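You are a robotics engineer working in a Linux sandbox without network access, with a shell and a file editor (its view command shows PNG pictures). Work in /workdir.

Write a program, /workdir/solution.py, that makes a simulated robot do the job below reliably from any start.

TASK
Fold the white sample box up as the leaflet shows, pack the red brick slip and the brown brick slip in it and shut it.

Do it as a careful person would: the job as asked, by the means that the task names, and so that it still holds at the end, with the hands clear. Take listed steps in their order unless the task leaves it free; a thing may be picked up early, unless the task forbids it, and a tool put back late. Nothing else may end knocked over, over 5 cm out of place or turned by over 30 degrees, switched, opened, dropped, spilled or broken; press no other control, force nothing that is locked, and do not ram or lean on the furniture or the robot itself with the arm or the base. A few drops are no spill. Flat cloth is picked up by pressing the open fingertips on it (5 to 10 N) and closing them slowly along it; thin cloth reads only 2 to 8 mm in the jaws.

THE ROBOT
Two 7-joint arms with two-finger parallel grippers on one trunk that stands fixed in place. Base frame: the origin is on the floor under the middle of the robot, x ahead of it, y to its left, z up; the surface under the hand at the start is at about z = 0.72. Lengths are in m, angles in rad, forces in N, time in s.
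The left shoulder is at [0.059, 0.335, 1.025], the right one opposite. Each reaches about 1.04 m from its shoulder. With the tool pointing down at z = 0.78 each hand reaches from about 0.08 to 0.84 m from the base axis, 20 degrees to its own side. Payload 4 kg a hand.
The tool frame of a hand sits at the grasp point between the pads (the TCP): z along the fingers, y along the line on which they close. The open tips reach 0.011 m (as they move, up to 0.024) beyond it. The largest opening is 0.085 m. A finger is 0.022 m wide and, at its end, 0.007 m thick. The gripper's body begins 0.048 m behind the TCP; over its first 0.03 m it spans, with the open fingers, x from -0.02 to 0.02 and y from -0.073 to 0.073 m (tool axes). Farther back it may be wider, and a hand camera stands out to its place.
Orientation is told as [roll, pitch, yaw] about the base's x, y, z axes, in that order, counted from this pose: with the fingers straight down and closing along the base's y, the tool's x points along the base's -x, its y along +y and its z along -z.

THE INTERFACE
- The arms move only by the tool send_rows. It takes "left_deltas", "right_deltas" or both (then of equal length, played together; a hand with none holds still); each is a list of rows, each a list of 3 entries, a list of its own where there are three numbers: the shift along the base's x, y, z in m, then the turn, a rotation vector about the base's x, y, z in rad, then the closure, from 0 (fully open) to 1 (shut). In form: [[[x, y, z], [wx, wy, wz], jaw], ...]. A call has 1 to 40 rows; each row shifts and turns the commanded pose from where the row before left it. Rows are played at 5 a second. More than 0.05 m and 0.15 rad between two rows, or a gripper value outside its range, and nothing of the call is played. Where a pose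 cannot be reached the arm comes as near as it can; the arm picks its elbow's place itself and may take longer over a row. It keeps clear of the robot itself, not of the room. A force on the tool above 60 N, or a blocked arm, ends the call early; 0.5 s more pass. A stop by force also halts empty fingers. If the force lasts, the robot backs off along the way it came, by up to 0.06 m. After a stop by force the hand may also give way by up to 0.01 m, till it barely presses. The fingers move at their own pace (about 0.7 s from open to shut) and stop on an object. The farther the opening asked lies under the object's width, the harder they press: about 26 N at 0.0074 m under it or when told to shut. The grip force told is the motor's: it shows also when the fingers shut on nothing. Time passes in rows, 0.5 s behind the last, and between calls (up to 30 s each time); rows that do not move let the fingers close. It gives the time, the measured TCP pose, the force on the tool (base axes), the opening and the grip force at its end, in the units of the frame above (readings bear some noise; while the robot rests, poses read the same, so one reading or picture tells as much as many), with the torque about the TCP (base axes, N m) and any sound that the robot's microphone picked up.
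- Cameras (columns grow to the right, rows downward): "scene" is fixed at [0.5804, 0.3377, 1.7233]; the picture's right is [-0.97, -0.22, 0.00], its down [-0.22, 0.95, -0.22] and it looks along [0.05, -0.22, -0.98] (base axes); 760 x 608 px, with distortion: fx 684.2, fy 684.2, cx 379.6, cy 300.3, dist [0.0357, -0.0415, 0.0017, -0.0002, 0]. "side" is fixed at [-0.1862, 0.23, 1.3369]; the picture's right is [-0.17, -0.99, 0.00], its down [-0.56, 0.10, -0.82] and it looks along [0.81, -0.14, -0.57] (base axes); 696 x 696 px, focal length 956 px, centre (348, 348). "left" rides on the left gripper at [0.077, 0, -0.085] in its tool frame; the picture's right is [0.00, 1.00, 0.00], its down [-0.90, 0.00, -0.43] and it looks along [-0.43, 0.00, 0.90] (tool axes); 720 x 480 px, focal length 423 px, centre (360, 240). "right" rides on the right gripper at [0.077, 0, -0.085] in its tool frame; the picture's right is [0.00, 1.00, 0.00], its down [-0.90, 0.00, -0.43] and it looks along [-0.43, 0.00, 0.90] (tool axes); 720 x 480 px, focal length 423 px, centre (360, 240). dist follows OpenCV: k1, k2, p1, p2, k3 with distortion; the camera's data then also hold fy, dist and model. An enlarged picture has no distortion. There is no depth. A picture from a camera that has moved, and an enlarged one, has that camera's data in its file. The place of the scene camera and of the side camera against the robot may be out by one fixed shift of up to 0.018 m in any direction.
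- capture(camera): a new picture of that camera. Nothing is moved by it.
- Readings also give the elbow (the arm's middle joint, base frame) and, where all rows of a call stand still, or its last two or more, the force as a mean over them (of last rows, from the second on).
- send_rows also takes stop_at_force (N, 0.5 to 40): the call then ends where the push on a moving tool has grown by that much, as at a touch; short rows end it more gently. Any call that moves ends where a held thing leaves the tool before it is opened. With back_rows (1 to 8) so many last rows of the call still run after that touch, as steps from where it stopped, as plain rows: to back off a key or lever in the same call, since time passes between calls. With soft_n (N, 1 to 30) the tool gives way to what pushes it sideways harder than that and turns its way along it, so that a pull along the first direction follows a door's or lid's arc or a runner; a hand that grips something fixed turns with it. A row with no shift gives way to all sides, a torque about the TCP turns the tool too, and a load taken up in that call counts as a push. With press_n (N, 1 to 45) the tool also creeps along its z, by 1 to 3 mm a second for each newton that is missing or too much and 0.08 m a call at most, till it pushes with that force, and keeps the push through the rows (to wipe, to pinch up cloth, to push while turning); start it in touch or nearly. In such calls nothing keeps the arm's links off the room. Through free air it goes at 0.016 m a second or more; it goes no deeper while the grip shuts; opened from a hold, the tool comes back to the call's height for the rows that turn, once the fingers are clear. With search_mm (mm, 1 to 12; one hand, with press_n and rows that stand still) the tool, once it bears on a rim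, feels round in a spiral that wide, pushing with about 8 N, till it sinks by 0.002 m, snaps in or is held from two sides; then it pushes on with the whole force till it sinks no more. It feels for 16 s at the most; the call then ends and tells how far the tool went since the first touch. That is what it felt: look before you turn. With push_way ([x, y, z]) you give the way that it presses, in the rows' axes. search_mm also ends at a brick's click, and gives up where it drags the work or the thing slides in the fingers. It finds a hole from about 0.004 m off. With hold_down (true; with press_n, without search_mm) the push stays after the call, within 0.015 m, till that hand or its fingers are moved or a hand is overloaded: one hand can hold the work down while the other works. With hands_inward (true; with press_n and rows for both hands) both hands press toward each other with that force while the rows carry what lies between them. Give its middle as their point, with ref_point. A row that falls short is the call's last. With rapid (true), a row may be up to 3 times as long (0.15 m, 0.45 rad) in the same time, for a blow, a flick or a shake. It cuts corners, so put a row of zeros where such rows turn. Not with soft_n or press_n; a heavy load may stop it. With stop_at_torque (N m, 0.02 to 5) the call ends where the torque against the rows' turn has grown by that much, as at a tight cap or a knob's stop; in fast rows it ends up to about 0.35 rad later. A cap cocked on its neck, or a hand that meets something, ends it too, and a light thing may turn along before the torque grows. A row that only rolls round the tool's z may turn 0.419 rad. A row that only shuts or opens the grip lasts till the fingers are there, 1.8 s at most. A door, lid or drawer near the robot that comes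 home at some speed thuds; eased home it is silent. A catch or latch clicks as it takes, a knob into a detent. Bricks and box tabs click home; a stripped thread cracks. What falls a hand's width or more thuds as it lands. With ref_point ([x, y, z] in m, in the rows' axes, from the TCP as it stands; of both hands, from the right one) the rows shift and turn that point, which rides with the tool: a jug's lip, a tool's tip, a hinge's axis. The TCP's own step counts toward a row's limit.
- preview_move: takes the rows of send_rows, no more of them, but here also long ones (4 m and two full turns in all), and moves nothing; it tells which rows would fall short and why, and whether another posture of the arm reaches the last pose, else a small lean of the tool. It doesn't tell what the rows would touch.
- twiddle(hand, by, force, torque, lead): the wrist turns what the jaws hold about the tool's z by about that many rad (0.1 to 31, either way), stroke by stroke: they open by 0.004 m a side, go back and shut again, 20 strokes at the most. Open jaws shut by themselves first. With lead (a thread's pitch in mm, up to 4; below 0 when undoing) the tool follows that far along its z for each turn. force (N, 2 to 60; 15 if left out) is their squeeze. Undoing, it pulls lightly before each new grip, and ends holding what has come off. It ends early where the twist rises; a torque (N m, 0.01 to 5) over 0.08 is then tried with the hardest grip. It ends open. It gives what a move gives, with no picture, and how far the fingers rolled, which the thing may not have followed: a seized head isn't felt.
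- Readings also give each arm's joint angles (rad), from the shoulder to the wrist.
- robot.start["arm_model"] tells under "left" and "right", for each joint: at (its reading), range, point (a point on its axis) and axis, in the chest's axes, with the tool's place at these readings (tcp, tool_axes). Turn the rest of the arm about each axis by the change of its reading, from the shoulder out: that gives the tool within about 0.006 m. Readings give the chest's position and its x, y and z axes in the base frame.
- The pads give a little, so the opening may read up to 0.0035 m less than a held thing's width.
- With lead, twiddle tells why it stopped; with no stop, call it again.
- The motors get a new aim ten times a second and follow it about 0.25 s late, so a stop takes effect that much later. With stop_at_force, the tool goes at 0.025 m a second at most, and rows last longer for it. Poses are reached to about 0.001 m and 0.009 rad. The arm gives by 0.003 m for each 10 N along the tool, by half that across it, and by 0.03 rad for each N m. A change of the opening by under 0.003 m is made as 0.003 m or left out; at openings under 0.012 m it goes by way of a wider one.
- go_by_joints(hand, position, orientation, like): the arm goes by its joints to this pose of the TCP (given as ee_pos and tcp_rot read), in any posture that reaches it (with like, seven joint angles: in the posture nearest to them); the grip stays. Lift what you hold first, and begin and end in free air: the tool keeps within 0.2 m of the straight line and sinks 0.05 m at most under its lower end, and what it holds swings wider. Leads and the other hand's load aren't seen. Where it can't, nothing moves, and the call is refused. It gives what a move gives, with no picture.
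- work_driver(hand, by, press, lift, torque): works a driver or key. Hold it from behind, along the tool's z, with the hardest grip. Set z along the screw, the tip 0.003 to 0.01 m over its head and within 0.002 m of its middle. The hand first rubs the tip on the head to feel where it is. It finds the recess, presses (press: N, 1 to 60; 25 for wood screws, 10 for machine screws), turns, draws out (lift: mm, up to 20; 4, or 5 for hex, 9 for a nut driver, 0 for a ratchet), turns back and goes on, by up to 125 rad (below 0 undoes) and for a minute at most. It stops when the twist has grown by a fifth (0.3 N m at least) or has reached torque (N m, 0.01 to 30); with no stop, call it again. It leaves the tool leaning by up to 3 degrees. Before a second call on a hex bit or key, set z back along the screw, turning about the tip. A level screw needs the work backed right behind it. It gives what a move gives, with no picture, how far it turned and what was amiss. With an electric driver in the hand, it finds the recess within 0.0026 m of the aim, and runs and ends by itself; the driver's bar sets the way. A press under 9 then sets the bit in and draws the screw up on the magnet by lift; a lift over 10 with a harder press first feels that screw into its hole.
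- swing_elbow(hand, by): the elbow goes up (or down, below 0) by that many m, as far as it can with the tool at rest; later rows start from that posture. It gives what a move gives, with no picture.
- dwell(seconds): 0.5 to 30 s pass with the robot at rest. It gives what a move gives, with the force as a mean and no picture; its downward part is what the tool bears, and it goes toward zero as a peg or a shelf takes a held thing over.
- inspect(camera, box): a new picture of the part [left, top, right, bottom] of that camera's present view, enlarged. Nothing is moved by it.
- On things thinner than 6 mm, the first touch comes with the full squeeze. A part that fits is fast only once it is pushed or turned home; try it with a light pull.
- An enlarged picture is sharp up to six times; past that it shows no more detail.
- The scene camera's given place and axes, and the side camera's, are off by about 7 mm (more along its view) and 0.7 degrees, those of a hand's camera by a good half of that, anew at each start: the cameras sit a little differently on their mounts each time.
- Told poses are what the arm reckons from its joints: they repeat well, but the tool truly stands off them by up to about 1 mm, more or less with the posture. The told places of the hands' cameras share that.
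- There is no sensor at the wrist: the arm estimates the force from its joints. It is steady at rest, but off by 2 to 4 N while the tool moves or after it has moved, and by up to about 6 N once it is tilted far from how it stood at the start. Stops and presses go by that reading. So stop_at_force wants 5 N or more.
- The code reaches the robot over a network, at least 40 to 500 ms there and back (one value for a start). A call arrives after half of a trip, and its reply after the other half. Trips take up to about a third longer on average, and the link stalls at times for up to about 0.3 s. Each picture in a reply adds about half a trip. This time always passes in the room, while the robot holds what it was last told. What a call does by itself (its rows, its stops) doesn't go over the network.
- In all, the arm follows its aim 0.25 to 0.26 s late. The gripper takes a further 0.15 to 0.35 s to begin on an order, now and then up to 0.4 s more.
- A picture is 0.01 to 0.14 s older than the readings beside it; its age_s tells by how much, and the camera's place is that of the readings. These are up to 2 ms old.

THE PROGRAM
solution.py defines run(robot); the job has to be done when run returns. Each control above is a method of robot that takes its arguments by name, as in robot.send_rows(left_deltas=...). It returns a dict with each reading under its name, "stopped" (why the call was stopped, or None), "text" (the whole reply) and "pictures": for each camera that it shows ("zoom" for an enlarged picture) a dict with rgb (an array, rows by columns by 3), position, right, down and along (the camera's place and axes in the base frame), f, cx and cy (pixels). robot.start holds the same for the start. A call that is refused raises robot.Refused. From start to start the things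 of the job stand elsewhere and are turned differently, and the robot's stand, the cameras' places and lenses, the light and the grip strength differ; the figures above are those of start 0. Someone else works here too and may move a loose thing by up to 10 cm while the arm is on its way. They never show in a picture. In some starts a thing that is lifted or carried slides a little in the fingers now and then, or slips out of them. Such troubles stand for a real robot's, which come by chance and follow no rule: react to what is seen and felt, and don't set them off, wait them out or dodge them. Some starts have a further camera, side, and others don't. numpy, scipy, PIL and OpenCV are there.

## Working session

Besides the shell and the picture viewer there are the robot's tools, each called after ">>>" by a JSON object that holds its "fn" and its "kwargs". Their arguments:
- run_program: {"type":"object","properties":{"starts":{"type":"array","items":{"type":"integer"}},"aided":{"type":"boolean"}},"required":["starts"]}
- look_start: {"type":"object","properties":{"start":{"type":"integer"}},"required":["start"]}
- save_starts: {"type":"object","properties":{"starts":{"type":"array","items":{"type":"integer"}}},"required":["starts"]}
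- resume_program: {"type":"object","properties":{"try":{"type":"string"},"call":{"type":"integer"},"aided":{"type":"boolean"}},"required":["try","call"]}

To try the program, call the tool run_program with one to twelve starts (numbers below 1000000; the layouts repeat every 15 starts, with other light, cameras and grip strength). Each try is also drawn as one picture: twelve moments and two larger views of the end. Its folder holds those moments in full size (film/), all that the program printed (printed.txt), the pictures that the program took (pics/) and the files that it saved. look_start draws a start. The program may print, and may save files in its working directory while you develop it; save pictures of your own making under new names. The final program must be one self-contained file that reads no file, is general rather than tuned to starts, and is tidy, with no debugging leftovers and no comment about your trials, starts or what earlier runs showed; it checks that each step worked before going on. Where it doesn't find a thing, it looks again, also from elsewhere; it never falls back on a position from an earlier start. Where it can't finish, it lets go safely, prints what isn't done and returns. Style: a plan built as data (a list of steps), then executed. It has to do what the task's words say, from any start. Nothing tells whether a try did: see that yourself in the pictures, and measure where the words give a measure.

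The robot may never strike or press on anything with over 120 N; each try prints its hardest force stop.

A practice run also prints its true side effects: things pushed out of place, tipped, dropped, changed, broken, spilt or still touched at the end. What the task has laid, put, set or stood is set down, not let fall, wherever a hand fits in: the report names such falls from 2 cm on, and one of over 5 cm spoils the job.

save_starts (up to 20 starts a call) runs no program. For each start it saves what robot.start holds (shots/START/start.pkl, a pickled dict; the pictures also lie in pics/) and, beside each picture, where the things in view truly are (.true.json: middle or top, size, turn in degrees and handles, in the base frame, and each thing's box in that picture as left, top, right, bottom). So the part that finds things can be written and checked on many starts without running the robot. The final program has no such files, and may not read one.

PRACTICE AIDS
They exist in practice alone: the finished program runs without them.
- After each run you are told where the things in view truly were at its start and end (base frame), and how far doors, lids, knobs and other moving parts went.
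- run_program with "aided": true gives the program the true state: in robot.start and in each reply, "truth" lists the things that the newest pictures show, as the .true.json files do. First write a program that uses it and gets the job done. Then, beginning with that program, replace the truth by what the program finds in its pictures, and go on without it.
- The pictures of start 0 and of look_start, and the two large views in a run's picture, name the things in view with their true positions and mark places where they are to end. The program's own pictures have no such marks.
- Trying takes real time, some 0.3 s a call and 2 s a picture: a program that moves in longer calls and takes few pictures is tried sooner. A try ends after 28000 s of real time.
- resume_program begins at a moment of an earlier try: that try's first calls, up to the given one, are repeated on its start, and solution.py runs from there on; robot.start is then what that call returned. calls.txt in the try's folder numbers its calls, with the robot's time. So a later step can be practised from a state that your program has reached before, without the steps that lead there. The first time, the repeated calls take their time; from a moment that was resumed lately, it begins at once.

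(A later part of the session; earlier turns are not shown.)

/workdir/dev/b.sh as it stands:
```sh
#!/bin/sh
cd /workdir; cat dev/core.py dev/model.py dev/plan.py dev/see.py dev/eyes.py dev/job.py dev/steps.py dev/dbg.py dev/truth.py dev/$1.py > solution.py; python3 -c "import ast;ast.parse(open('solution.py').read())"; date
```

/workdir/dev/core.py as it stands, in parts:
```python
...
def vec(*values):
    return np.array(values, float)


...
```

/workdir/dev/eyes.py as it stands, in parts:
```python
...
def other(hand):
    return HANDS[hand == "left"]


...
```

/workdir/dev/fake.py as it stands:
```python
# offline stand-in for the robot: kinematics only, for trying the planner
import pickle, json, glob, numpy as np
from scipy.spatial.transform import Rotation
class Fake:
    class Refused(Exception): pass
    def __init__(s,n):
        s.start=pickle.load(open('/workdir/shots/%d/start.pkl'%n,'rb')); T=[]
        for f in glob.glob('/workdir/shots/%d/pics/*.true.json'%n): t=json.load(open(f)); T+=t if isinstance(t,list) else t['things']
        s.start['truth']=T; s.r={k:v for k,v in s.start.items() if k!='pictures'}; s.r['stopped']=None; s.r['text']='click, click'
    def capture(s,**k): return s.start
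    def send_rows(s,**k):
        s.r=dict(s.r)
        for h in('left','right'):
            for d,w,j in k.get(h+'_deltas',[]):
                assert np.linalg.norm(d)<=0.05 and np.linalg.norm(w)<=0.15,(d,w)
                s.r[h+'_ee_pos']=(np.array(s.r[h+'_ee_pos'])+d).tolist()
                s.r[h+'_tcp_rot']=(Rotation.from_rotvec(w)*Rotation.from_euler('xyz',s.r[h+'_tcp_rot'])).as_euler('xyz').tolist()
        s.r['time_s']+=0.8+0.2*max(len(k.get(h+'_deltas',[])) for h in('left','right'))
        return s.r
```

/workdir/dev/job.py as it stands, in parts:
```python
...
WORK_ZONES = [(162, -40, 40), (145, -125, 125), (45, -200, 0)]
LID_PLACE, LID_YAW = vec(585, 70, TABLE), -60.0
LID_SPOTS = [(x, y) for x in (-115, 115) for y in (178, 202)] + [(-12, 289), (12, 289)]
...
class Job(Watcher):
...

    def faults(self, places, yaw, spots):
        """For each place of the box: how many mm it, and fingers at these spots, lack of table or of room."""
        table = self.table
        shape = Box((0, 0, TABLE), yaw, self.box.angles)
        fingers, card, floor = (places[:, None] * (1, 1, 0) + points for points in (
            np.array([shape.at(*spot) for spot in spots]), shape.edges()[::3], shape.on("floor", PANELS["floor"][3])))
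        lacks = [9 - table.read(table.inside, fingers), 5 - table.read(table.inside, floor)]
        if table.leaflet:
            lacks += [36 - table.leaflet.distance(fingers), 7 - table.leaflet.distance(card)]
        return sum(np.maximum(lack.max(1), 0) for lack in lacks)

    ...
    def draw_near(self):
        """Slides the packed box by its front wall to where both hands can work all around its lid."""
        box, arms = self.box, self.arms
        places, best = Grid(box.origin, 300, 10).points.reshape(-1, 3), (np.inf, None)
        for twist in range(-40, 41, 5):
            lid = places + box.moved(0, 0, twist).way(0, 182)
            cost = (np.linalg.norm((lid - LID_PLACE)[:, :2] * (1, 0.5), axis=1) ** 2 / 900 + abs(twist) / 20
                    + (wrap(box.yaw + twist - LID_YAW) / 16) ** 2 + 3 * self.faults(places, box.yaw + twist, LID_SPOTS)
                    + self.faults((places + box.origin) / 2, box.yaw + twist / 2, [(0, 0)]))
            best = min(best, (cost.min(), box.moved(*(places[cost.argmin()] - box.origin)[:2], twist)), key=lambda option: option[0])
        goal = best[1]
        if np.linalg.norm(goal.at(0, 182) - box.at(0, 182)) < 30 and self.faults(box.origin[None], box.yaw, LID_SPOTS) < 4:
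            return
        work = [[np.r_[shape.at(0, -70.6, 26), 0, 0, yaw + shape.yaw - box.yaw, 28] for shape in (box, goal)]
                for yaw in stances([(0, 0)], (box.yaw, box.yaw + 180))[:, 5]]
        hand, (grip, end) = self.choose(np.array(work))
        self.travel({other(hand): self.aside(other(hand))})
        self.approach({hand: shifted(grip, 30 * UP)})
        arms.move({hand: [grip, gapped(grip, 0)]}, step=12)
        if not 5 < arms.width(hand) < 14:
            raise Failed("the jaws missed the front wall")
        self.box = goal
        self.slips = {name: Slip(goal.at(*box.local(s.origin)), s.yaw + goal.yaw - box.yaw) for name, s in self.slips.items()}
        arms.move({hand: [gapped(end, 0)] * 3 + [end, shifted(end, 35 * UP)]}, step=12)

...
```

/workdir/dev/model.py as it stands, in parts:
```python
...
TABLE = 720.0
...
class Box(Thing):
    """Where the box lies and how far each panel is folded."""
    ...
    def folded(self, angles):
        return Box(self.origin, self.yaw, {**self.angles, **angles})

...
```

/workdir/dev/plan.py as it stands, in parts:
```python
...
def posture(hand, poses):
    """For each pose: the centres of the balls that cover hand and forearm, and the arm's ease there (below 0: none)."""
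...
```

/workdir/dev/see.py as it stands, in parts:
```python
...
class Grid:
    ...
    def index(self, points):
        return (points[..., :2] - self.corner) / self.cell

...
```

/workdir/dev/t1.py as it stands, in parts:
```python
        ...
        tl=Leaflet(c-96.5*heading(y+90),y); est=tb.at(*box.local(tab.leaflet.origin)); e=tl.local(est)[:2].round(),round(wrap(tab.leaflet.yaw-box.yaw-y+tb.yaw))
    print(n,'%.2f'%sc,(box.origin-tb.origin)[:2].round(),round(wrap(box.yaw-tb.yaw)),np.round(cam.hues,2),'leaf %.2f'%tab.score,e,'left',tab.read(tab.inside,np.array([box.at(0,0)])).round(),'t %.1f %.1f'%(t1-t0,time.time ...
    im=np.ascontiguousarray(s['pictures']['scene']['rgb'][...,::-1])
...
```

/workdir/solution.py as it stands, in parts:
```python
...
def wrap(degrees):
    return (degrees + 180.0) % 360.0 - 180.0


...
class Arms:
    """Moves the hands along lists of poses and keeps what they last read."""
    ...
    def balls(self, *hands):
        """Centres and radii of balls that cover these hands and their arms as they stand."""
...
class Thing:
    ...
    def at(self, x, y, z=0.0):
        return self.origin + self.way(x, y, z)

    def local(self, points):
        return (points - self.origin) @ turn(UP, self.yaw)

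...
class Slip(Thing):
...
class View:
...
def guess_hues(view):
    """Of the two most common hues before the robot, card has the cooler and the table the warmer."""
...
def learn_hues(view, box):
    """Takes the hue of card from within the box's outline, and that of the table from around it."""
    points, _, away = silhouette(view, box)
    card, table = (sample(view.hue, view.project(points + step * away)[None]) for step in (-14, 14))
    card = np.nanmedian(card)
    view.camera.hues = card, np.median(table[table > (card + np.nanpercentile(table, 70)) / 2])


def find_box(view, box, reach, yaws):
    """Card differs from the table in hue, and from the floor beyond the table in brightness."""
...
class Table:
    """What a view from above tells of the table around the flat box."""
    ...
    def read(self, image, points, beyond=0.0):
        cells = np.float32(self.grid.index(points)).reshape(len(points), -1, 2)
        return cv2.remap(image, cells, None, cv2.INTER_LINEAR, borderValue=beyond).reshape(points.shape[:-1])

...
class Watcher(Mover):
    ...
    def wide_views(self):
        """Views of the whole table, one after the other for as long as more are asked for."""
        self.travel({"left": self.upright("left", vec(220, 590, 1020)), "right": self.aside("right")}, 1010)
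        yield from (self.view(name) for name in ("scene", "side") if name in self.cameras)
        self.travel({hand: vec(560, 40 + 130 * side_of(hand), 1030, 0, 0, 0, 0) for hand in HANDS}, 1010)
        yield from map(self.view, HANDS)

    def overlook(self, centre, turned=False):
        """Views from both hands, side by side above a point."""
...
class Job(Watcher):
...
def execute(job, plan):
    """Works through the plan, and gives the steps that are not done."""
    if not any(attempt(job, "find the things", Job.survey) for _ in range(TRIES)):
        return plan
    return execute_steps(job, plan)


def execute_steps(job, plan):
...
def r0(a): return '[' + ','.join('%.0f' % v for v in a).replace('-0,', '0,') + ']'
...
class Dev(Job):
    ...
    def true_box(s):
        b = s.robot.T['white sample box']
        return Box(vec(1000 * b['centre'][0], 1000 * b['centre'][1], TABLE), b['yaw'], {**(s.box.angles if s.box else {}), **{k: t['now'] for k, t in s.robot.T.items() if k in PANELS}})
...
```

```bash
cd /workdir; sed -i "s/'leaf %.2f'%tab.score,//" dev/t1.py; python3 dev/t1.py | cut -c1-60 | head -3
python3 - <<'E'
s=open('dev/fake.py').read()
s=s.replace("assert np.linalg.norm(d)<=0.05","s.r[h+'_width']=max(0.085*(1-j),s.hold); assert np.linalg.norm(d)<=0.05").replace("    class Refused","    hold=0\n    class Refused")
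open('dev/fake.py','w').write(s)
E
cat > dev/off.py <<'E'
import sys,time; sys.path.insert(0,'dev'); sys.path.insert(0,'.'); from fake import Fake
import solution as S, numpy as np
S.OFF=True; V=len(sys.argv)>2
out=[]
S.log=lambda *a:out.append(' '.join(map(str,a)))
class Off(S.Dev):
    def pushing(s,h,p,f): return p
    def view(s,n): return None
    def verify(s,v): pass
    def measure(s,v,p): return s.box
    def spot_slip(s,*a): return True
    def report(s,t): pass
    def travel(s,*a,**k):
        S.Job.travel(s,*a,**k)
        if s.room<10: out.append('  travel room %.0f %s'%(s.room,sys._getframe(1).f_code.co_name))
def width(s,h):
    f=sys._getframe(1).f_code.co_name
    return 50 if f=='carry' else 9 if f=='draw_near' else 1000*s.reply[h+'_width']
S.Arms.width=width
def survey(s):
    v=S.View(s.cameras['scene'],s.robot.start['pictures']['scene'],s.arms.balls(*S.HANDS)); S.guess_hues(v); t=s.true_box()
    _,r=S.find_box(v,t,50,range(-6,7,3)); S.learn_hues(v,r); v.camera.error[3:]+=v.mount[0]@(t.origin-r.origin)
    s.box,s.table=t,S.Table(v,t); next(s.wide_views()); s.overlook(t.at(0,30)); s.overlook(t.at(0,30),True)
    for c in('red','brown'):
        b=s.robot.T.get(c+' brick slip',dict(centre=(.47,-.2),yaw=80)); s.slips[c]=S.Slip((1000*b['centre'][0],1000*b['centre'][1],720),b['yaw'])
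    out.append('  leaf %s %.0f left %.0f'%(S.r0(t.local(s.table.leaflet.origin)[:2]),S.wrap(s.table.leaflet.yaw-t.yaw+90),s.table.read(s.table.inside,t.at(-100,0)[None])[0]+100))
S.Job.survey=survey; S.TRIES=1
S.print=lambda *a:out.append('!! '+' '.join(map(str,a)))
for n in eval(sys.argv[1]):
    t=time.time(); f=Fake(n); out.clear(); J=Off(f); left=S.execute(J,[])
    for st in S.PLAN:
        if S.execute_steps(J,[st]):
            if 'pack' in st[0]: continue
            J.box.angles.update({k:85 for k in st[3]})
    print(n,'cpu %.0f robot %.0f'%(time.time()-t,f.r['time_s']),'end',S.r0([*J.box.at(0,182)[:2],J.box.yaw]))
    for l in out:
        if V or l.startswith(('!!','  leaf','  travel','  choose make','  choose carry')): print(l)
E
python3 dev/off.py "[0]" v
```

```text
0 0.77 [ 2. -6.] 0 [0.16 0.43] (array([2., 5.]), 1) left [19
1 0.44 [-10.   3.] 0 [0.07 0.33] (array([18., -3.]), -1) lef
2 0.58 [-31.  -8.] 2 [0.06 0.31] (array([ 7., -3.]), 0) left
0 cpu 7 robot 340 end [583,70,-53]
== find the things (call 0)
  leaf [241,67] -21 left 183
== fold the left side up (call 3)
  share left [-140,0,2] [12,21,147] hold [25,0,8] [0,-22,-60] room 34
== fold the right side up (call 12)
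  share right [140,0,2] [-6,-11,-33] hold [-25,0,10] [0,32,120] room 33
== fold the right back ear in (call 21)
  share left [117,67,11] [6,24,147] hold [-25,-20,4] [-6,-10,-30] room 40
== fold the right front ear in (call 28)
  share right [116,-68,11] [-15,-9,-33] hold [-25,20,5] [-6,10,120] room 37
== fold the left front ear in (call 35)
  share right [-117,-67,11] [-9,-13,-33] hold [25,20,6] [10,6,60] room 36
== fold the left back ear in (call 42)
  share left [-116,68,11] [9,13,-33] hold [25,-20,6] [0,-12,-60] room 44
== crease the front (call 49)
  share right [0,-167,0] [-1,-1,57] hold [15,58,4] [0,12,0] room 37
== roll the front over the ears and lock it (call 61)
  share right [30,-71,17] [10,-7,-33] hold [-60,-69,48] [-18,11,117] room 37
  share right [30,-71,17] [10,-7,-33] hold [0,45,6] [0,12,60] room 40
== pack the red slip (call 72)
  choose carry left [321,10,725,0,0,56] [565,121,728,0,0,57]
== pack the brown slip (call 81)
  choose carry left [490,-160,725,0,0,-55] [615,88,728,0,0,-123]
== bring the lid within reach (call 89)
  choose draw_near right [549,41,746,0,0,-33] [381,-82,746,0,0,-53]
== fold the right lid wing up (call 95)
!! fold the right lid wing up: the hands find no room
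== fold the left lid wing up (call 97)
  share left [-126,190,2] [9,8,127] hold [25,170,8] [0,-22,-60] room 36
== fold the lid flap up (call 106)
  share left [0,300,2] [1,1,37] hold [0,135,5] [-10,-6,-90] room 37
== crease the back wall (call 115)
  share left [-20,251,9] [-7,5,-53] hold [30,-7,28] [0,-22,-60] room 35
== shut the lid (call 123)
  share left [-20,258,16] [1,1,37] hold [45,-74,47] [6,-25,-143] room 48
```

```bash
cd /workdir; cat > dev/t2.py <<'E'
import sys; sys.argv=['',"[]"]; exec(open('dev/off.py').read())
class Stop(Exception): pass
f=Fake(0); J=Off(f); J.table=None
for h in S.HANDS: J.arms.aim[h][5]=0
def th(hand,start,hold,*a):
    b1,e1=S.posture(hand,start); b2,e2=S.posture(S.other(hand),hold); raise Stop('%s%02.0f/%02.0f'%(hand[0],min(e1,e2),np.linalg.norm(hold[3:5])+np.linalg.norm(start[3:5])))
J.take_hold=th
for x,y in((520,0),(520,100),(520,200),(580,0),(580,100),(580,200),(640,50),(640,150)):
  for yaw in(-20,-45,-70,-95):
    b=S.Box((0,0,720),yaw,{k:90 for k in S.PANELS if 'lid' not in k and k not in('floor','back wall')}); b.origin+=S.vec(x,y,720)-b.at(0,182); r=[]
    J.slips={c:S.Slip(b.at(a,5,3),yaw+90) for c,a in(('red',-30),('brown',30))}
    for fn,a in((J.fold_lid_flap,('right lid wing',)),(J.fold_lid_flap,('left lid wing',)),(J.fold_lid_flap,('lid flap',)),(J.crease_back,()),(J.shut_lid,())):
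        J.box=b.folded({})
        try: fn(*a)
        except Stop as e: r.append(str(e))
        except S.Failed: r.append('------')
        if a: b.angles[a[0]]=88
    print(x,y,yaw,*r)
E
python3 dev/t2.py
```

```text
520 0 -20 r62/40 l72/39 l61/13 l58/31 l54/14
520 0 -45 r67/31 l13/36 l53/13 l67/31 l08/20
520 0 -70 r60/23 l35/27 l27/15 l52/38 l15/14
520 0 -95 r42/25 l49/25 r22/23 l25/21 l24/22
520 100 -20 r37/40 l55/37 l66/13 l59/31 l41/14
520 100 -45 r42/31 l16/31 l58/13 l68/31 l11/20
520 100 -70 r51/23 l45/27 l17/15 l37/31 l12/16
520 100 -95 r32/25 l61/25 r17/24 r32/36 l27/20
520 200 -20 l43/50 l46/46 l58/13 l58/31 l30/14
520 200 -45 r15/31 l23/31 l58/13 l66/31 l16/33
520 200 -70 r25/23 l52/31 l55/13 r08/46 l19/14
520 200 -95 r17/25 l28/31 l53/25 r27/48 l54/43
580 0 -20 r34/40 l66/39 l53/13 l50/31 l54/14
580 0 -45 r46/31 l15/36 l27/13 l60/31 l23/14
580 0 -70 r49/23 l35/27 l17/18 l44/31 l14/16
580 0 -95 r44/25 l52/25 r16/27 l26/25 l10/16
580 100 -20 r15/40 l49/46 l57/13 l51/31 l43/14
580 100 -45 r25/31 l18/31 l43/13 l61/31 l14/20
580 100 -70 r28/23 l42/31 l23/15 l63/31 l15/16
580 100 -95 r35/25 l41/31 l13/25 r23/28 l27/20
580 200 -20 l18/41 l23/46 l37/13 l49/31 l33/14
580 200 -45 r16/37 l23/35 l39/13 l59/31 l13/30
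580 200 -70 r27/31 l34/31 l16/15 l26/25 l20/30
580 200 -95 r18/31 l34/33 l27/25 r18/36 l40/20
640 50 -20 r13/49 l33/46 l33/13 l42/31 l43/14
640 50 -45 r40/43 l17/37 l15/15 l52/31 l17/14
640 50 -70 r26/31 l37/31 l13/27 l34/31 l13/34
640 50 -95 r32/25 l20/31 ------ l16/21 l-6/19
640 150 -20 ------ l19/44 l29/13 l38/31 l39/14
640 150 -45 r35/39 l17/35 l18/13 l52/31 l34/30
640 150 -70 r16/31 l22/31 l13/21 l41/21 l13/30
640 150 -95 r24/25 l42/33 ------ l26/25 l07/16
```

```bash
cd /workdir; python3 - <<'E'
s=open('dev/job.py').read()
s=s.replace('def faults(self, places, yaw, spots):','def faults(self, places, yaw, spots, room=36):').replace('lacks += [36 - table','lacks += [room - table')
a=s.index('            cost = (np.linalg.norm((lid - LID_PLACE)'); b=s.index('            best = min(best, (cost.min(), box.moved')
s=s[:a]+'''            yaw = box.yaw + twist
            cost = ((((lid - LID_PLACE)[:, :2] / (35, 80)) ** 2).sum(1) + (wrap(yaw - LID_YAW) / 30) ** 2 + abs(twist) / 20
                    + 3 * self.faults(places, yaw, LID_SPOTS) + self.faults(places, yaw, LID_SPOTS, 110) / 8
                    + self.faults((places + box.origin) / 2, yaw - twist / 2, [(0, 0)]))
'''+s[b:]
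s=s.replace('LID_PLACE, LID_YAW = vec(585, 70, TABLE), -60.0','LID_PLACE, LID_YAW = vec(560, 90, TABLE), -65.0')
open('dev/job.py','w').write(s)
E
dev/b.sh e1; export OMP_NUM_THREADS=1 OPENBLAS_NUM_THREADS=1; (python3 dev/off.py "range(8)" > /tmp/o1 & python3 dev/off.py "range(8,15)" > /tmp/o2; wait); cat /tmp/o1 /tmp/o2
```

```text
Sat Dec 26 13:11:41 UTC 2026
0 cpu 9 robot 356 end [559,123,-38]
  leaf [241,67] -21 left 183
  choose carry left [321,10,725,0,0,56] [565,121,728,0,0,57]
  choose carry left [490,-160,725,0,0,-55] [615,88,728,0,0,-123]
1 cpu 9 robot 404 end [563,38,-46]
  leaf [220,57] -9 left 127
  choose carry right [345,44,725,0,0,21] [345,74,725,0,0,21]
  choose carry right [336,-87,725,0,0,31] [336,-87,725,0,0,106]
  choose make_room right [592,27,723,0,0,120] [592,6,723,0,0,120]
  choose carry left [345,74,725,0,0,21] [570,31,728,0,0,14]
  choose carry right [336,-87,725,0,0,-74] [584,-27,728,0,0,14]
2 cpu 9 robot 376 end [569,101,-73]
  leaf [264,70] 31 left 172
  choose carry left [381,-23,725,0,0,-37] [591,188,728,0,0,17]
  choose carry left [522,-74,725,0,0,40] [609,130,728,0,0,17]
3 cpu 10 robot 367 end [553,96,-50]
  leaf [159,154] 15 left 157
  choose carry right [367,-10,725,0,0,-78] [337,-55,725,0,0,-63]
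  choose carry right [337,-55,725,0,0,-63] [553,98,728,0,0,30]
  choose carry right [520,-137,725,0,0,-11] [583,46,728,0,0,30]
4 cpu 10 robot 369 end [574,116,-53]
  leaf [166,198] 5 left 149
  choose carry right [370,-39,725,0,0,-52] [550,-234,725,0,0,8]
  choose carry right [550,-234,725,0,0,8] [535,83,728,0,0,37]
  choose carry right [505,-145,725,0,0,-18] [571,35,728,0,0,37]
5 cpu 9 robot 371 end [538,146,-63]
  leaf [168,168] 35 left 170
  choose carry right [359,36,725,0,0,14] [329,36,725,0,0,-61]
  choose carry left [329,36,725,0,0,-61] [537,203,728,0,0,27]
  choose carry left [580,-96,725,0,0,85] [564,149,728,0,0,27]
6 cpu 9 robot 372 end [554,102,-42]
  leaf [172,98] -6 left 251
  choose carry right [497,-154,725,0,0,-8] [572,-259,725,0,0,7]
  choose make_room right [607,47,723,0,0,-30] [596,53,723,0,0,-30]
  choose carry right [327,13,725,0,0,-6] [563,61,728,0,0,48]
  choose carry right [572,-259,727,-8,-1,7] [607,21,730,-5,-6,48]
7 cpu 9 robot 379 end [541,202,-43]
  leaf [221,51] -31 left 226
  choose carry right [374,18,725,0,0,18] [314,93,725,0,0,18]
  choose make_room left [574,148,723,0,0,-30] [563,159,723,0,0,-30]
  choose carry right [314,93,725,0,0,18] [530,153,728,0,0,72]
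  choose carry left [508,-111,725,0,0,-4] [587,134,728,0,0,72]
8 cpu 10 robot 376 end [562,99,-48]
  leaf [209,181] 10 left 153
  choose carry right [431,7,725,0,0,-78] [401,-68,725,0,0,-48]
  choose carry left [401,-68,725,0,0,-48] [590,147,728,0,0,22]
  choose carry left [524,-139,725,0,0,8] [613,92,728,0,0,22]
9 cpu 9 robot 387 end [552,111,-47]
  leaf [154,115] 14 left 271
  choose carry right [414,-13,725,0,0,26] [339,62,725,0,0,26]
  choose carry right [532,-107,725,0,0,-10] [532,-137,725,0,0,20]
  choose carry left [339,62,725,0,0,26] [592,113,728,0,0,43]
  choose carry left [532,-137,725,0,0,20] [633,69,728,0,0,43]
10 cpu 9 robot 360 end [556,113,-62]
  leaf [166,184] 28 left 176
  choose carry left [396,-67,725,0,0,7] [538,127,728,0,0,23]
  choose carry right [563,-154,725,0,0,-17] [561,72,728,0,0,23]
11 cpu 8 robot 384 end [673,225,-32]
  leaf [172,206] 13 left 167
  choose carry left [413,35,725,0,0,74] [518,-85,725,0,0,14]
  choose make_room left [610,167,723,0,0,120] [657,167,723,0,0,120]
  choose carry left [518,-85,725,0,0,14] [632,191,728,0,0,18]
  choose carry left [522,-185,725,0,0,45] [651,134,728,0,0,18]
!! fold the right lid wing up: the hands find no room
12 cpu 8 robot 377 end [567,100,-42]
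  leaf [260,-100] 9 left 134
  choose make_room left [632,167,723,0,0,120] [639,160,723,0,0,120]
  choose carry left [398,-61,725,0,0,-54] [606,168,728,0,0,-132]
  choose carry left [542,-137,725,0,0,-84] [650,128,728,0,0,-132]
13 cpu 9 robot 376 end [568,81,-87]
  leaf [230,140] 22 left 156
  choose carry right [362,84,725,0,0,31] [362,-36,725,0,0,16]
  choose carry left [362,-36,725,0,0,16] [595,80,728,0,0,-7]
  choose carry right [397,-133,725,0,0,-75] [587,21,728,0,0,-7]
14 cpu 8 robot 399 end [596,146,-52]
  leaf [341,94] 2 left 127
  choose carry right [441,29,725,0,0,31] [426,-1,725,0,0,-44]
  choose make_room left [639,182,723,0,0,-30] [649,167,723,0,0,-30]
  choose carry left [426,-1,725,0,0,-44] [618,180,728,0,0,38]
  choose carry right [747,-57,728,-14,-8,30] [655,133,731,-13,-10,38]
```

>>> {"fn": "run_program", "kwargs": {"starts": [1,2,5,7,11,14], "aided": true}}

```text
start 1: the program ran to its end; ended at 16 s after 8 calls; force stops 0; side effects: none; picture: runs/055_start1/film.png
truly, at the start (base frame, m): white sample box middle [0.573, 0.022, 0.721], turned -76.0 degrees; red brick slip middle [0.345, 0.044, 0.73], turned -159.0 degrees; white sample box inside top [0.574, 0.023, 0.723], turned -76.0 degrees; brown brick slip middle [0.336, -0.087, 0.73], turned -149.0 degrees; white sample box left side middle [0.548, 0.12, 0.721], turned to 0.0 degrees (shut 90.0, open 0.0); white sample box left front ear middle [0.456, 0.097, 0.721], turned to 0.0 degrees (shut 90.0, open 0.0); white sample box left back ear middle [0.638, 0.143, 0.721], turned to 0.0 degrees (shut 90.0, open 0.0); leaflet middle [0.708, -0.273, 0.853], turned -174.0 degrees; white sample box right front ear middle [0.505, -0.099, 0.721], turned to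 0.0 degrees (shut 90.0, open 0.0); white sample box front wall middle [0.482, -0.001, 0.721], turned to -0.0 degrees (shut 90.0, open 0.0); white sample box wall top middle [0.459, -0.006, 0.721], turned to 0.0 degrees (shut 90.0, open 0.0); white sample box back wall middle [0.663, 0.045, 0.721], turned to -0.0 degrees (shut 90.0, open 0.0); white sample box right side middle [0.597, -0.076, 0.721], turned to 0.0 degrees (shut 90.0, open 0.0); white sample box inner wall middle [0.438, -0.012, 0.721], turned to 0.0 degrees (shut 90.0, open 0.0); white sample box left lid wing middle [0.729, 0.156, 0.721], turned to 0.0 degrees (shut 90.0, open 0.0); white sample box lid middle [0.749, 0.067, 0.721], turned to -0.0 degrees (shut 90.0, open 0.0)
truly, at the end (base frame, m): white sample box middle [0.573, 0.022, 0.721], turned -76.0 degrees; red brick slip middle [0.345, 0.044, 0.73], turned -159.0 degrees; white sample box inside top [0.574, 0.023, 0.723], turned -76.0 degrees; brown brick slip middle [0.336, -0.087, 0.73], turned -149.0 degrees; white sample box right side middle [0.597, -0.076, 0.721], turned to 0.0 degrees (shut 90.0, open 0.0); white sample box left side middle [0.548, 0.12, 0.721], turned to 0.0 degrees (shut 90.0, open 0.0); white sample box left back ear middle [0.638, 0.143, 0.721], turned to 0.0 degrees (shut 90.0, open 0.0); leaflet middle [0.708, -0.273, 0.853], turned -174.0 degrees; white sample box right back ear middle [0.687, -0.053, 0.721], turned to 0.0 degrees (shut 90.0, open 0.0); white sample box right front ear middle [0.505, -0.099, 0.721], turned to 0.0 degrees (shut 90.0, open 0.0); white sample box back wall middle [0.663, 0.045, 0.721], turned to -0.0 degrees (shut 90.0, open 0.0); white sample box left front ear middle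 [0.456, 0.097, 0.721], turned to 0.0 degrees (shut 90.0, open 0.0); white sample box left lid wing middle [0.729, 0.156, 0.721], turned to 0.0 degrees (shut 90.0, open 0.0); white sample box front wall middle [0.482, -0.001, 0.721], turned to -0.0 degrees (shut 90.0, open 0.0); white sample box right lid wing middle [0.774, -0.021, 0.721], turned to 0.0 degrees (shut 90.0, open 0.0); white sample box wall top middle [0.459, -0.006, 0.721], turned to 0.0 degrees (shut 90.0, open 0.0)
truly, parts that move: white sample box left side turns from 90 (shut) to 0 (open) degrees: 0 at the start, 0 to 0 on the way, 0 at the end; white sample box left front ear turns from 90 (shut) to 0 (open) degrees: 0 at the start, 0 to 0 on the way, 0 at the end; white sample box left back ear turns from 90 (shut) to 0 (open) degrees: 0 at the start, 0 to 0 on the way, 0 at the end; white sample box right front ear turns from 90 (shut) to 0 (open) degrees: 0 at the start, 0 to 0 on the way, 0 at the end; white sample box front wall turns from 90 (shut) to 0 (open) degrees: -0 at the start, -0 to -0 on the way, -0 at the end; white sample box wall top turns from 90 (shut) to 0 (open) degrees: 0 at the start, 0 to 0 on the way, 0 at the end; white sample box back wall turns from 90 (shut) to 0 (open) degrees: -0 at the start, -0 to -0 on the way, -0 at the end; white sample box right side turns from 90 (shut) to 0 (open) degrees: 0 at the start, 0 to 0 on the way, 0 at the end
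left: []
== find the things (call 0)
SURVEY t=15 box[573,22,-76] err[-0.4,-0.3] -0.5  red[-76,-214] e3 brown[48,-255] e3
  cams scene[-0.5,-0.4,-0.4,-6.3,21.4,-24.9] right[-0.1,0.3,-0.7,6.6,-0.7,2.9] left[0.4,0.1,0.0,4.5,-7.5,4.2] side[0.0,0.0,0.0,0.0,0.0,0.0]

start 2: the program ran to its end; ended at 15 s after 8 calls; force stops 0; side effects: none; picture: runs/055_start2/film.png
truly, at the start (base frame, m): white sample box middle [0.596, 0.158, 0.721], turned -73.0 degrees; red brick slip middle [0.381, -0.023, 0.73], turned 143.0 degrees; white sample box inside top [0.598, 0.158, 0.723], turned -73.0 degrees; brown brick slip middle [0.522, -0.074, 0.73], turned 40.0 degrees; white sample box left side middle [0.566, 0.254, 0.721], turned to 0.0 degrees (shut 90.0, open 0.0); white sample box left front ear middle [0.475, 0.225, 0.721], turned to 0.0 degrees (shut 90.0, open 0.0); white sample box left back ear middle [0.654, 0.282, 0.721], turned to 0.0 degrees (shut 90.0, open 0.0); white sample box front wall middle [0.506, 0.129, 0.721], turned to -0.0 degrees (shut 90.0, open 0.0); white sample box left lid wing middle [0.745, 0.3, 0.721], turned to 0.0 degrees (shut 90.0, open 0.0); white sample box wall top middle [0.485, 0.123, 0.721], turned to 0.0 degrees (shut 90.0, open 0.0); white sample box back wall middle [0.685, 0.186, 0.721], turned to -0.0 degrees (shut 90.0, open 0.0); white sample box inner wall middle [0.463, 0.116, 0.721], turned to 0.0 degrees (shut 90.0, open 0.0); white sample box right front ear middle [0.536, 0.033, 0.721], turned to 0.0 degrees (shut 90.0, open 0.0); leaflet middle [0.806, -0.144, 0.853], turned -134.0 degrees; white sample box lid middle [0.77, 0.212, 0.721], turned to 0.0 degrees (shut 90.0, open 0.0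); white sample box right side middle [0.626, 0.061, 0.721], turned to 0.0 degrees (shut 90.0, open 0.0)
truly, at the end (base frame, m): white sample box middle [0.596, 0.158, 0.721], turned -73.0 degrees; red brick slip middle [0.381, -0.023, 0.73], turned 143.0 degrees; white sample box inside top [0.598, 0.158, 0.723], turned -73.0 degrees; brown brick slip middle [0.522, -0.074, 0.73], turned 40.0 degrees; white sample box left back ear middle [0.654, 0.282, 0.721], turned to 0.0 degrees (shut 90.0, open 0.0); white sample box left side middle [0.566, 0.254, 0.721], turned to 0.0 degrees (shut 90.0, open 0.0); white sample box right side middle [0.626, 0.061, 0.721], turned to 0.0 degrees (shut 90.0, open 0.0); white sample box right front ear middle [0.536, 0.033, 0.721], turned to 0.0 degrees (shut 90.0, open 0.0); white sample box back wall middle [0.685, 0.186, 0.721], turned to -0.0 degrees (shut 90.0, open 0.0); white sample box left lid wing middle [0.745, 0.3, 0.721], turned to 0.0 degrees (shut 90.0, open 0.0); white sample box right back ear middle [0.715, 0.089, 0.721], turned to 0.0 degrees (shut 90.0, open 0.0); white sample box left front ear middle [0.475, 0.225, 0.721], turned to 0.0 degrees (shut 90.0, open 0.0); white sample box front wall middle [0.506, 0.129, 0.721], turned to -0.0 degrees (shut 90.0, open 0.0); white sample box wall top middle [0.485, 0.123, 0.721], turned to 0.0 degrees (shut 90.0, open 0.0); white sample box lid middle [0.77, 0.212, 0.721], turned to 0.0 degrees (shut 90.0, open 0.0); leaflet middle [0.806, -0.144, 0.853], turned -134.0 degrees
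truly, parts that move: white sample box left side turns from 90 (shut) to 0 (open) degrees: 0 at the start, 0 to 0 on the way, 0 at the end; white sample box left front ear turns from 90 (shut) to 0 (open) degrees: 0 at the start, 0 to 0 on the way, 0 at the end; white sample box left back ear turns from 90 (shut) to 0 (open) degrees: 0 at the start, 0 to 0 on the way, 0 at the end; white sample box front wall turns from 90 (shut) to 0 (open) degrees: -0 at the start, -0 to -0 on the way, -0 at the end; white sample box left lid wing turns from 90 (shut) to 0 (open) degrees: 0 at the start, 0 to 0 on the way, 0 at the end; white sample box wall top turns from 90 (shut) to 0 (open) degrees: 0 at the start, 0 to 0 on the way, 0 at the end; white sample box back wall turns from 90 (shut) to 0 (open) degrees: -0 at the start, -0 to -0 on the way, -0 at the end; white sample box inner wall turns from 90 (shut) to 0 (open) degrees: 0 at the start, 0 to 0 on the way, 0 at the end
left: []
== find the things (call 0)
SURVEY t=15 box[596,158,-73] err[-0.7,-0.1] -0.0  red[108,-259] e3 brown[199,-138] e2
  cams scene[-0.0,-0.3,-1.8,-33.7,-11.0,-12.5] right[1.2,-0.3,-0.1,-1.2,-3.7,6.6] left[0.3,0.3,-0.7,3.9,-6.3,6.7] side[0.0,0.0,0.0,0.0,0.0,0.0]

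start 5: the program ran to its end; ended at 17 s after 8 calls; force stops 0; side effects: none; picture: runs/055_start5/film.png
truly, at the start (base frame, m): white sample box middle [0.547, 0.174, 0.721], turned -63.0 degrees; red brick slip middle [0.359, 0.036, 0.73], turned 14.0 degrees; white sample box inside top [0.548, 0.175, 0.723], turned -63.0 degrees; brown brick slip middle [0.58, -0.096, 0.73], turned -95.0 degrees; white sample box left side middle [0.5, 0.264, 0.721], turned to 0.0 degrees (shut 90.0, open 0.0); white sample box left front ear middle [0.416, 0.22, 0.721], turned to 0.0 degrees (shut 90.0, open 0.0); white sample box right front ear middle [0.509, 0.041, 0.721], turned to 0.0 degrees (shut 90.0, open 0.0); white sample box left back ear middle [0.583, 0.306, 0.721], turned to 0.0 degrees (shut 90.0, open 0.0); white sample box front wall middle [0.463, 0.131, 0.721], turned to -0.0 degrees (shut 90.0, open 0.0); white sample box wall top middle [0.443, 0.12, 0.721], turned to 0.0 degrees (shut 90.0, open 0.0); white sample box inner wall middle [0.423, 0.11, 0.721], turned to 0.0 degrees (shut 90.0, open 0.0); white sample box back wall middle [0.63, 0.217, 0.721], turned to -0.0 degrees (shut 90.0, open 0.0); white sample box right side middle [0.593, 0.084, 0.721], turned to 0.0 degrees (shut 90.0, open 0.0); white sample box left lid wing middle [0.668, 0.34, 0.721], turned to 0.0 degrees (shut 90.0, open 0.0); white sample box lid middle [0.708, 0.258, 0.721], turned to 0.0 degrees (shut 90.0, open 0.0); white sample box right back ear middle [0.676, 0.127, 0.721], turned to 0.0 degrees (shut 90.0, open 0.0)
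truly, at the end (base frame, m): white sample box middle [0.547, 0.174, 0.721], turned -63.0 degrees; red brick slip middle [0.359, 0.036, 0.73], turned 14.0 degrees; white sample box inside top [0.548, 0.175, 0.723], turned -63.0 degrees; brown brick slip middle [0.58, -0.096, 0.73], turned -95.0 degrees; white sample box left back ear middle [0.583, 0.306, 0.721], turned to 0.0 degrees (shut 90.0, open 0.0); white sample box right side middle [0.593, 0.084, 0.721], turned to 0.0 degrees (shut 90.0, open 0.0); white sample box right front ear middle [0.509, 0.041, 0.721], turned to 0.0 degrees (shut 90.0, open 0.0); white sample box left side middle [0.5, 0.264, 0.721], turned to 0.0 degrees (shut 90.0, open 0.0); white sample box left lid wing middle [0.668, 0.34, 0.721], turned to 0.0 degrees (shut 90.0, open 0.0); white sample box right back ear middle [0.676, 0.127, 0.721], turned to 0.0 degrees (shut 90.0, open 0.0); white sample box back wall middle [0.63, 0.217, 0.721], turned to -0.0 degrees (shut 90.0, open 0.0); white sample box front wall middle [0.463, 0.131, 0.721], turned to -0.0 degrees (shut 90.0, open 0.0); white sample box wall top middle [0.443, 0.12, 0.721], turned to 0.0 degrees (shut 90.0, open 0.0); white sample box lid middle [0.708, 0.258, 0.721], turned to 0.0 degrees (shut 90.0, open 0.0); white sample box inner wall middle [0.423, 0.11, 0.721], turned to 0.0 degrees (shut 90.0, open 0.0); white sample box left front ear middle [0.416, 0.22, 0.721], turned to 0.0 degrees (shut 90.0, open 0.0)
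truly, parts that move: white sample box left side turns from 90 (shut) to 0 (open) degrees: 0 at the start, 0 to 0 on the way, 0 at the end; white sample box left front ear turns from 90 (shut) to 0 (open) degrees: 0 at the start, 0 to 0 on the way, 0 at the end; white sample box right front ear turns from 90 (shut) to 0 (open) degrees: 0 at the start, 0 to 0 on the way, 0 at the end; white sample box left back ear turns from 90 (shut) to 0 (open) degrees: 0 at the start, 0 to 0 on the way, 0 at the end; white sample box front wall turns from 90 (shut) to 0 (open) degrees: -0 at the start, -0 to -0 on the way, -0 at the end; white sample box wall top turns from 90 (shut) to 0 (open) degrees: 0 at the start, 0 to 0 on the way, 0 at the end; white sample box inner wall turns from 90 (shut) to 0 (open) degrees: 0 at the start, 0 to 0 on the way, 0 at the end; white sample box back wall turns from 90 (shut) to 0 (open) degrees: -0 at the start, -0 to -0 on the way, -0 at the end
left: []
== find the things (call 0)
SURVEY t=16 box[547,174,-63] err[-0.3,2.1] 0.3  red[35,-229] e4 brown[255,-94] e3
  cams scene[0.7,0.0,0.1,-2.2,-16.7,-6.3] right[0.9,-0.6,0.5,-3.4,-10.4,16.2] left[0.4,0.2,-0.4,7.0,-3.9,4.6] side[0.0,0.0,0.0,0.0,0.0,0.0]

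start 7: the program ran to its end; ended at 15 s after 8 calls; force stops 0; side effects: none; picture: runs/055_start7/film.png
truly, at the start (base frame, m): white sample box middle [0.568, 0.129, 0.721], turned -18.0 degrees; red brick slip middle [0.374, 0.018, 0.73], turned 18.0 degrees; white sample box inside top [0.568, 0.13, 0.723], turned -18.0 degrees; brown brick slip middle [0.508, -0.111, 0.73], turned 176.0 degrees; white sample box left lid wing middle [0.536, 0.332, 0.721], turned to 0.0 degrees (shut 90.0, open 0.0); white sample box left back ear middle [0.5, 0.248, 0.721], turned to 0.0 degrees (shut 90.0, open 0.0); white sample box lid middle [0.623, 0.302, 0.721], turned to 0.0 degrees (shut 90.0, open 0.0); white sample box back wall middle [0.596, 0.218, 0.721], turned to -0.0 degrees (shut 90.0, open 0.0); white sample box lid flap middle [0.648, 0.382, 0.721], turned to 0.0 degrees (shut 90.0, open 0.0); white sample box left side middle [0.471, 0.159, 0.721], turned to 0.0 degrees (shut 90.0, open 0.0); white sample box right lid wing middle [0.711, 0.277, 0.721], turned to 0.0 degrees (shut 90.0, open 0.0); white sample box right back ear middle [0.692, 0.187, 0.721], turned to 0.0 degrees (shut 90.0, open 0.0); white sample box inner wall middle [0.526, -0.004, 0.721], turned to 0.0 degrees (shut 90.0, open 0.0); white sample box wall top middle [0.532, 0.017, 0.721], turned to 0.0 degrees (shut 90.0, open 0.0); white sample box right side middle [0.664, 0.098, 0.721], turned to 0.0 degrees (shut 90.0, open 0.0); white sample box front wall middle [0.539, 0.039, 0.721], turned to -0.0 degrees (shut 90.0, open 0.0)
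truly, at the end (base frame, m): white sample box middle [0.568, 0.129, 0.721], turned -18.0 degrees; red brick slip middle [0.374, 0.018, 0.73], turned 18.0 degrees; white sample box inside top [0.568, 0.13, 0.723], turned -18.0 degrees; brown brick slip middle [0.508, -0.111, 0.73], turned 176.0 degrees; white sample box left lid wing middle [0.536, 0.332, 0.721], turned to 0.0 degrees (shut 90.0, open 0.0); white sample box right front ear middle [0.635, 0.008, 0.721], turned to 0.0 degrees (shut 90.0, open 0.0); white sample box front wall middle [0.539, 0.039, 0.721], turned to -0.0 degrees (shut 90.0, open 0.0); white sample box wall top middle [0.532, 0.017, 0.721], turned to 0.0 degrees (shut 90.0, open 0.0); white sample box lid middle [0.623, 0.302, 0.721], turned to 0.0 degrees (shut 90.0, open 0.0); white sample box inner wall middle [0.526, -0.004, 0.721], turned to 0.0 degrees (shut 90.0, open 0.0); white sample box left back ear middle [0.5, 0.248, 0.721], turned to 0.0 degrees (shut 90.0, open 0.0); white sample box back wall middle [0.596, 0.218, 0.721], turned to -0.0 degrees (shut 90.0, open 0.0); white sample box right side middle [0.664, 0.098, 0.721], turned to 0.0 degrees (shut 90.0, open 0.0); white sample box lid flap middle [0.648, 0.382, 0.721], turned to 0.0 degrees (shut 90.0, open 0.0); white sample box right lid wing middle [0.711, 0.277, 0.721], turned to 0.0 degrees (shut 90.0, open 0.0); white sample box left front ear middle [0.443, 0.069, 0.721], turned to 0.0 degrees (shut 90.0, open 0.0)
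truly, parts that move: white sample box left lid wing turns from 90 (shut) to 0 (open) degrees: 0 at the start, 0 to 0 on the way, 0 at the end; white sample box left back ear turns from 90 (shut) to 0 (open) degrees: 0 at the start, 0 to 0 on the way, 0 at the end; white sample box lid turns from 90 (shut) to 0 (open) degrees: 0 at the start, 0 to 0 on the way, 0 at the end; white sample box back wall turns from 90 (shut) to 0 (open) degrees: -0 at the start, -0 to -0 on the way, -0 at the end; white sample box lid flap turns from 90 (shut) to 0 (open) degrees: 0 at the start, 0 to 0 on the way, 0 at the end; white sample box left side turns from 90 (shut) to 0 (open) degrees: 0 at the start, 0 to 0 on the way, 0 at the end; white sample box right lid wing turns from 90 (shut) to 0 (open) degrees: 0 at the start, 0 to 0 on the way, 0 at the end; white sample box right back ear turns from 90 (shut) to 0 (open) degrees: 0 at the start, 0 to 0 on the way, 0 at the end
left: []
== find the things (call 0)
SURVEY t=15 box[568,129,-18] err[0.4,-0.5] 0.5  red[-152,-161] e2 brown[15,-245] e2
  cams scene[-1.3,-0.0,-0.3,-6.1,20.3,1.4] right[0.7,-0.4,0.1,-3.4,-8.5,4.2] left[0.3,0.2,0.4,-5.7,-2.1,6.4] side[0.0,0.0,0.0,0.0,0.0,0.0]

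start 11: the program ran to its end; ended at 16 s after 8 calls; force stops 0; side effects: none; picture: runs/055_start11/film.png
truly, at the start (base frame, m): white sample box middle [0.591, 0.161, 0.721], turned -72.0 degrees; red brick slip middle [0.413, 0.035, 0.73], turned -106.0 degrees; white sample box inside top [0.592, 0.161, 0.723], turned -72.0 degrees; brown brick slip middle [0.522, -0.185, 0.73], turned -135.0 degrees; white sample box left front ear middle [0.469, 0.227, 0.721], turned to 0.0 degrees (shut 90.0, open 0.0); white sample box right front ear middle [0.533, 0.035, 0.721], turned to 0.0 degrees (shut 90.0, open 0.0); white sample box left side middle [0.559, 0.257, 0.721], turned to 0.0 degrees (shut 90.0, open 0.0); white sample box front wall middle [0.502, 0.131, 0.721], turned to -0.0 degrees (shut 90.0, open 0.0); white sample box wall top middle [0.48, 0.124, 0.721], turned to 0.0 degrees (shut 90.0, open 0.0); white sample box inner wall middle [0.459, 0.117, 0.721], turned to 0.0 degrees (shut 90.0, open 0.0); white sample box left back ear middle [0.647, 0.286, 0.721], turned to 0.0 degrees (shut 90.0, open 0.0); white sample box right side middle [0.623, 0.065, 0.721], turned to 0.0 degrees (shut 90.0, open 0.0); white sample box back wall middle [0.68, 0.191, 0.721], turned to -0.0 degrees (shut 90.0, open 0.0); white sample box right back ear middle [0.711, 0.095, 0.721], turned to 0.0 degrees (shut 90.0, open 0.0); white sample box left lid wing middle [0.737, 0.306, 0.721], turned to 0.0 degrees (shut 90.0, open 0.0); white sample box lid middle [0.764, 0.219, 0.721], turned to 0.0 degrees (shut 90.0, open 0.0)
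truly, at the end (base frame, m): white sample box middle [0.591, 0.161, 0.721], turned -72.0 degrees; red brick slip middle [0.413, 0.035, 0.73], turned -106.0 degrees; white sample box inside top [0.592, 0.161, 0.723], turned -72.0 degrees; brown brick slip middle [0.522, -0.185, 0.73], turned -135.0 degrees; white sample box right front ear middle [0.533, 0.035, 0.721], turned to 0.0 degrees (shut 90.0, open 0.0); white sample box right side middle [0.623, 0.065, 0.721], turned to 0.0 degrees (shut 90.0, open 0.0); white sample box left back ear middle [0.647, 0.286, 0.721], turned to 0.0 degrees (shut 90.0, open 0.0); white sample box left side middle [0.559, 0.257, 0.721], turned to 0.0 degrees (shut 90.0, open 0.0); white sample box front wall middle [0.502, 0.131, 0.721], turned to -0.0 degrees (shut 90.0, open 0.0); white sample box wall top middle [0.48, 0.124, 0.721], turned to 0.0 degrees (shut 90.0, open 0.0); white sample box inner wall middle [0.459, 0.117, 0.721], turned to 0.0 degrees (shut 90.0, open 0.0); white sample box left lid wing middle [0.737, 0.306, 0.721], turned to 0.0 degrees (shut 90.0, open 0.0); white sample box right back ear middle [0.711, 0.095, 0.721], turned to 0.0 degrees (shut 90.0, open 0.0); white sample box back wall middle [0.68, 0.191, 0.721], turned to -0.0 degrees (shut 90.0, open 0.0); white sample box left front ear middle [0.469, 0.227, 0.721], turned to 0.0 degrees (shut 90.0, open 0.0); white sample box lid middle [0.764, 0.219, 0.721], turned to 0.0 degrees (shut 90.0, open 0.0)
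truly, parts that move: white sample box left front ear turns from 90 (shut) to 0 (open) degrees: 0 at the start, 0 to 0 on the way, 0 at the end; white sample box right front ear turns from 90 (shut) to 0 (open) degrees: 0 at the start, 0 to 0 on the way, 0 at the end; white sample box left side turns from 90 (shut) to 0 (open) degrees: 0 at the start, 0 to 0 on the way, 0 at the end; white sample box front wall turns from 90 (shut) to 0 (open) degrees: -0 at the start, -0 to -0 on the way, -0 at the end; white sample box wall top turns from 90 (shut) to 0 (open) degrees: 0 at the start, 0 to 0 on the way, 0 at the end; white sample box inner wall turns from 90 (shut) to 0 (open) degrees: 0 at the start, 0 to 0 on the way, 0 at the end; white sample box left back ear turns from 90 (shut) to 0 (open) degrees: 0 at the start, 0 to 0 on the way, 0 at the end; white sample box right side turns from 90 (shut) to 0 (open) degrees: 0 at the start, 0 to 0 on the way, 0 at the end
left: []
== find the things (call 0)
SURVEY t=16 box[591,161,-72] err[0.2,1.1] 0.4  red[62,-207] e3
  cams scene[-1.6,-0.2,-0.0,-8.4,10.6,-3.3] right[0.3,0.1,0.4,1.2,-0.5,2.3] left[0.4,0.7,-0.2,0.4,-3.7,0.8] side[0.0,0.0,0.0,0.0,0.0,0.0]

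start 14: the program ran to its end; ended at 15 s after 8 calls; force stops 0; side effects: none; picture: runs/055_start14/film.png
truly, at the start (base frame, m): white sample box middle [0.623, 0.17, 0.721], turned -52.0 degrees; red brick slip middle [0.441, 0.029, 0.73], turned -149.0 degrees; white sample box inside top [0.625, 0.171, 0.723], turned -52.0 degrees; brown brick slip middle [0.747, -0.057, 0.73], turned 30.0 degrees; white sample box left side middle [0.561, 0.25, 0.721], turned to 0.0 degrees (shut 90.0, open 0.0); white sample box left back ear middle [0.635, 0.306, 0.721], turned to 0.0 degrees (shut 90.0, open 0.0); white sample box right front ear middle [0.61, 0.032, 0.721], turned to 0.0 degrees (shut 90.0, open 0.0); white sample box left front ear middle [0.486, 0.191, 0.721], turned to 0.0 degrees (shut 90.0, open 0.0); white sample box inner wall middle [0.513, 0.084, 0.721], turned to 0.0 degrees (shut 90.0, open 0.0); white sample box left lid wing middle [0.713, 0.356, 0.721], turned to 0.0 degrees (shut 90.0, open 0.0); white sample box wall top middle [0.531, 0.098, 0.721], turned to 0.0 degrees (shut 90.0, open 0.0); white sample box front wall middle [0.549, 0.112, 0.721], turned to -0.0 degrees (shut 90.0, open 0.0); white sample box back wall middle [0.697, 0.227, 0.721], turned to -0.0 degrees (shut 90.0, open 0.0); white sample box right side middle [0.685, 0.09, 0.721], turned to 0.0 degrees (shut 90.0, open 0.0); white sample box lid middle [0.767, 0.282, 0.721], turned to 0.0 degrees (shut 90.0, open 0.0); white sample box lid flap middle [0.834, 0.333, 0.721], turned to 0.0 degrees (shut 90.0, open 0.0)
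truly, at the end (base frame, m): white sample box middle [0.623, 0.17, 0.721], turned -52.0 degrees; red brick slip middle [0.441, 0.029, 0.73], turned -149.0 degrees; white sample box inside top [0.625, 0.171, 0.723], turned -52.0 degrees; brown brick slip middle [0.747, -0.057, 0.73], turned 30.0 degrees; white sample box left back ear middle [0.635, 0.306, 0.721], turned to 0.0 degrees (shut 90.0, open 0.0); white sample box wall top middle [0.531, 0.098, 0.721], turned to 0.0 degrees (shut 90.0, open 0.0); white sample box front wall middle [0.549, 0.112, 0.721], turned to -0.0 degrees (shut 90.0, open 0.0); white sample box inner wall middle [0.513, 0.084, 0.721], turned to 0.0 degrees (shut 90.0, open 0.0); white sample box left lid wing middle [0.713, 0.356, 0.721], turned to 0.0 degrees (shut 90.0, open 0.0); white sample box right front ear middle [0.61, 0.032, 0.721], turned to 0.0 degrees (shut 90.0, open 0.0); white sample box back wall middle [0.697, 0.227, 0.721], turned to -0.0 degrees (shut 90.0, open 0.0); white sample box lid middle [0.767, 0.282, 0.721], turned to 0.0 degrees (shut 90.0, open 0.0); white sample box left side middle [0.561, 0.25, 0.721], turned to 0.0 degrees (shut 90.0, open 0.0); white sample box right side middle [0.685, 0.09, 0.721], turned to 0.0 degrees (shut 90.0, open 0.0); white sample box left front ear middle [0.486, 0.191, 0.721], turned to 0.0 degrees (shut 90.0, open 0.0); white sample box lid flap middle [0.834, 0.333, 0.721], turned to 0.0 degrees (shut 90.0, open 0.0)
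truly, parts that move: white sample box left side turns from 90 (shut) to 0 (open) degrees: 0 at the start, 0 to 0 on the way, 0 at the end; white sample box left back ear turns from 90 (shut) to 0 (open) degrees: 0 at the start, 0 to 0 on the way, 0 at the end; white sample box right front ear turns from 90 (shut) to 0 (open) degrees: 0 at the start, 0 to 0 on the way, 0 at the end; white sample box left front ear turns from 90 (shut) to 0 (open) degrees: 0 at the start, 0 to 0 on the way, 0 at the end; white sample box inner wall turns from 90 (shut) to 0 (open) degrees: 0 at the start, 0 to 0 on the way, 0 at the end; white sample box left lid wing turns from 90 (shut) to 0 (open) degrees: 0 at the start, 0 to 0 on the way, 0 at the end; white sample box wall top turns from 90 (shut) to 0 (open) degrees: 0 at the start, 0 to 0 on the way, 0 at the end; white sample box front wall turns from 90 (shut) to 0 (open) degrees: -0 at the start, -0 to -0 on the way, -0 at the end
left: []
== find the things (call 0)
SURVEY t=14 box[623,170,-52] err[0.9,0.3] -0.1  red[0,-229] e2 brown[255,-42] e1
  cams scene[-0.4,-0.9,0.4,-8.1,15.8,-9.3] right[0.0,0.1,-0.1,3.0,-0.6,-2.3] left[-0.2,0.3,-0.7,-3.3,-2.5,3.9] side[0.0,0.0,0.0,0.0,0.0,0.0]
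```

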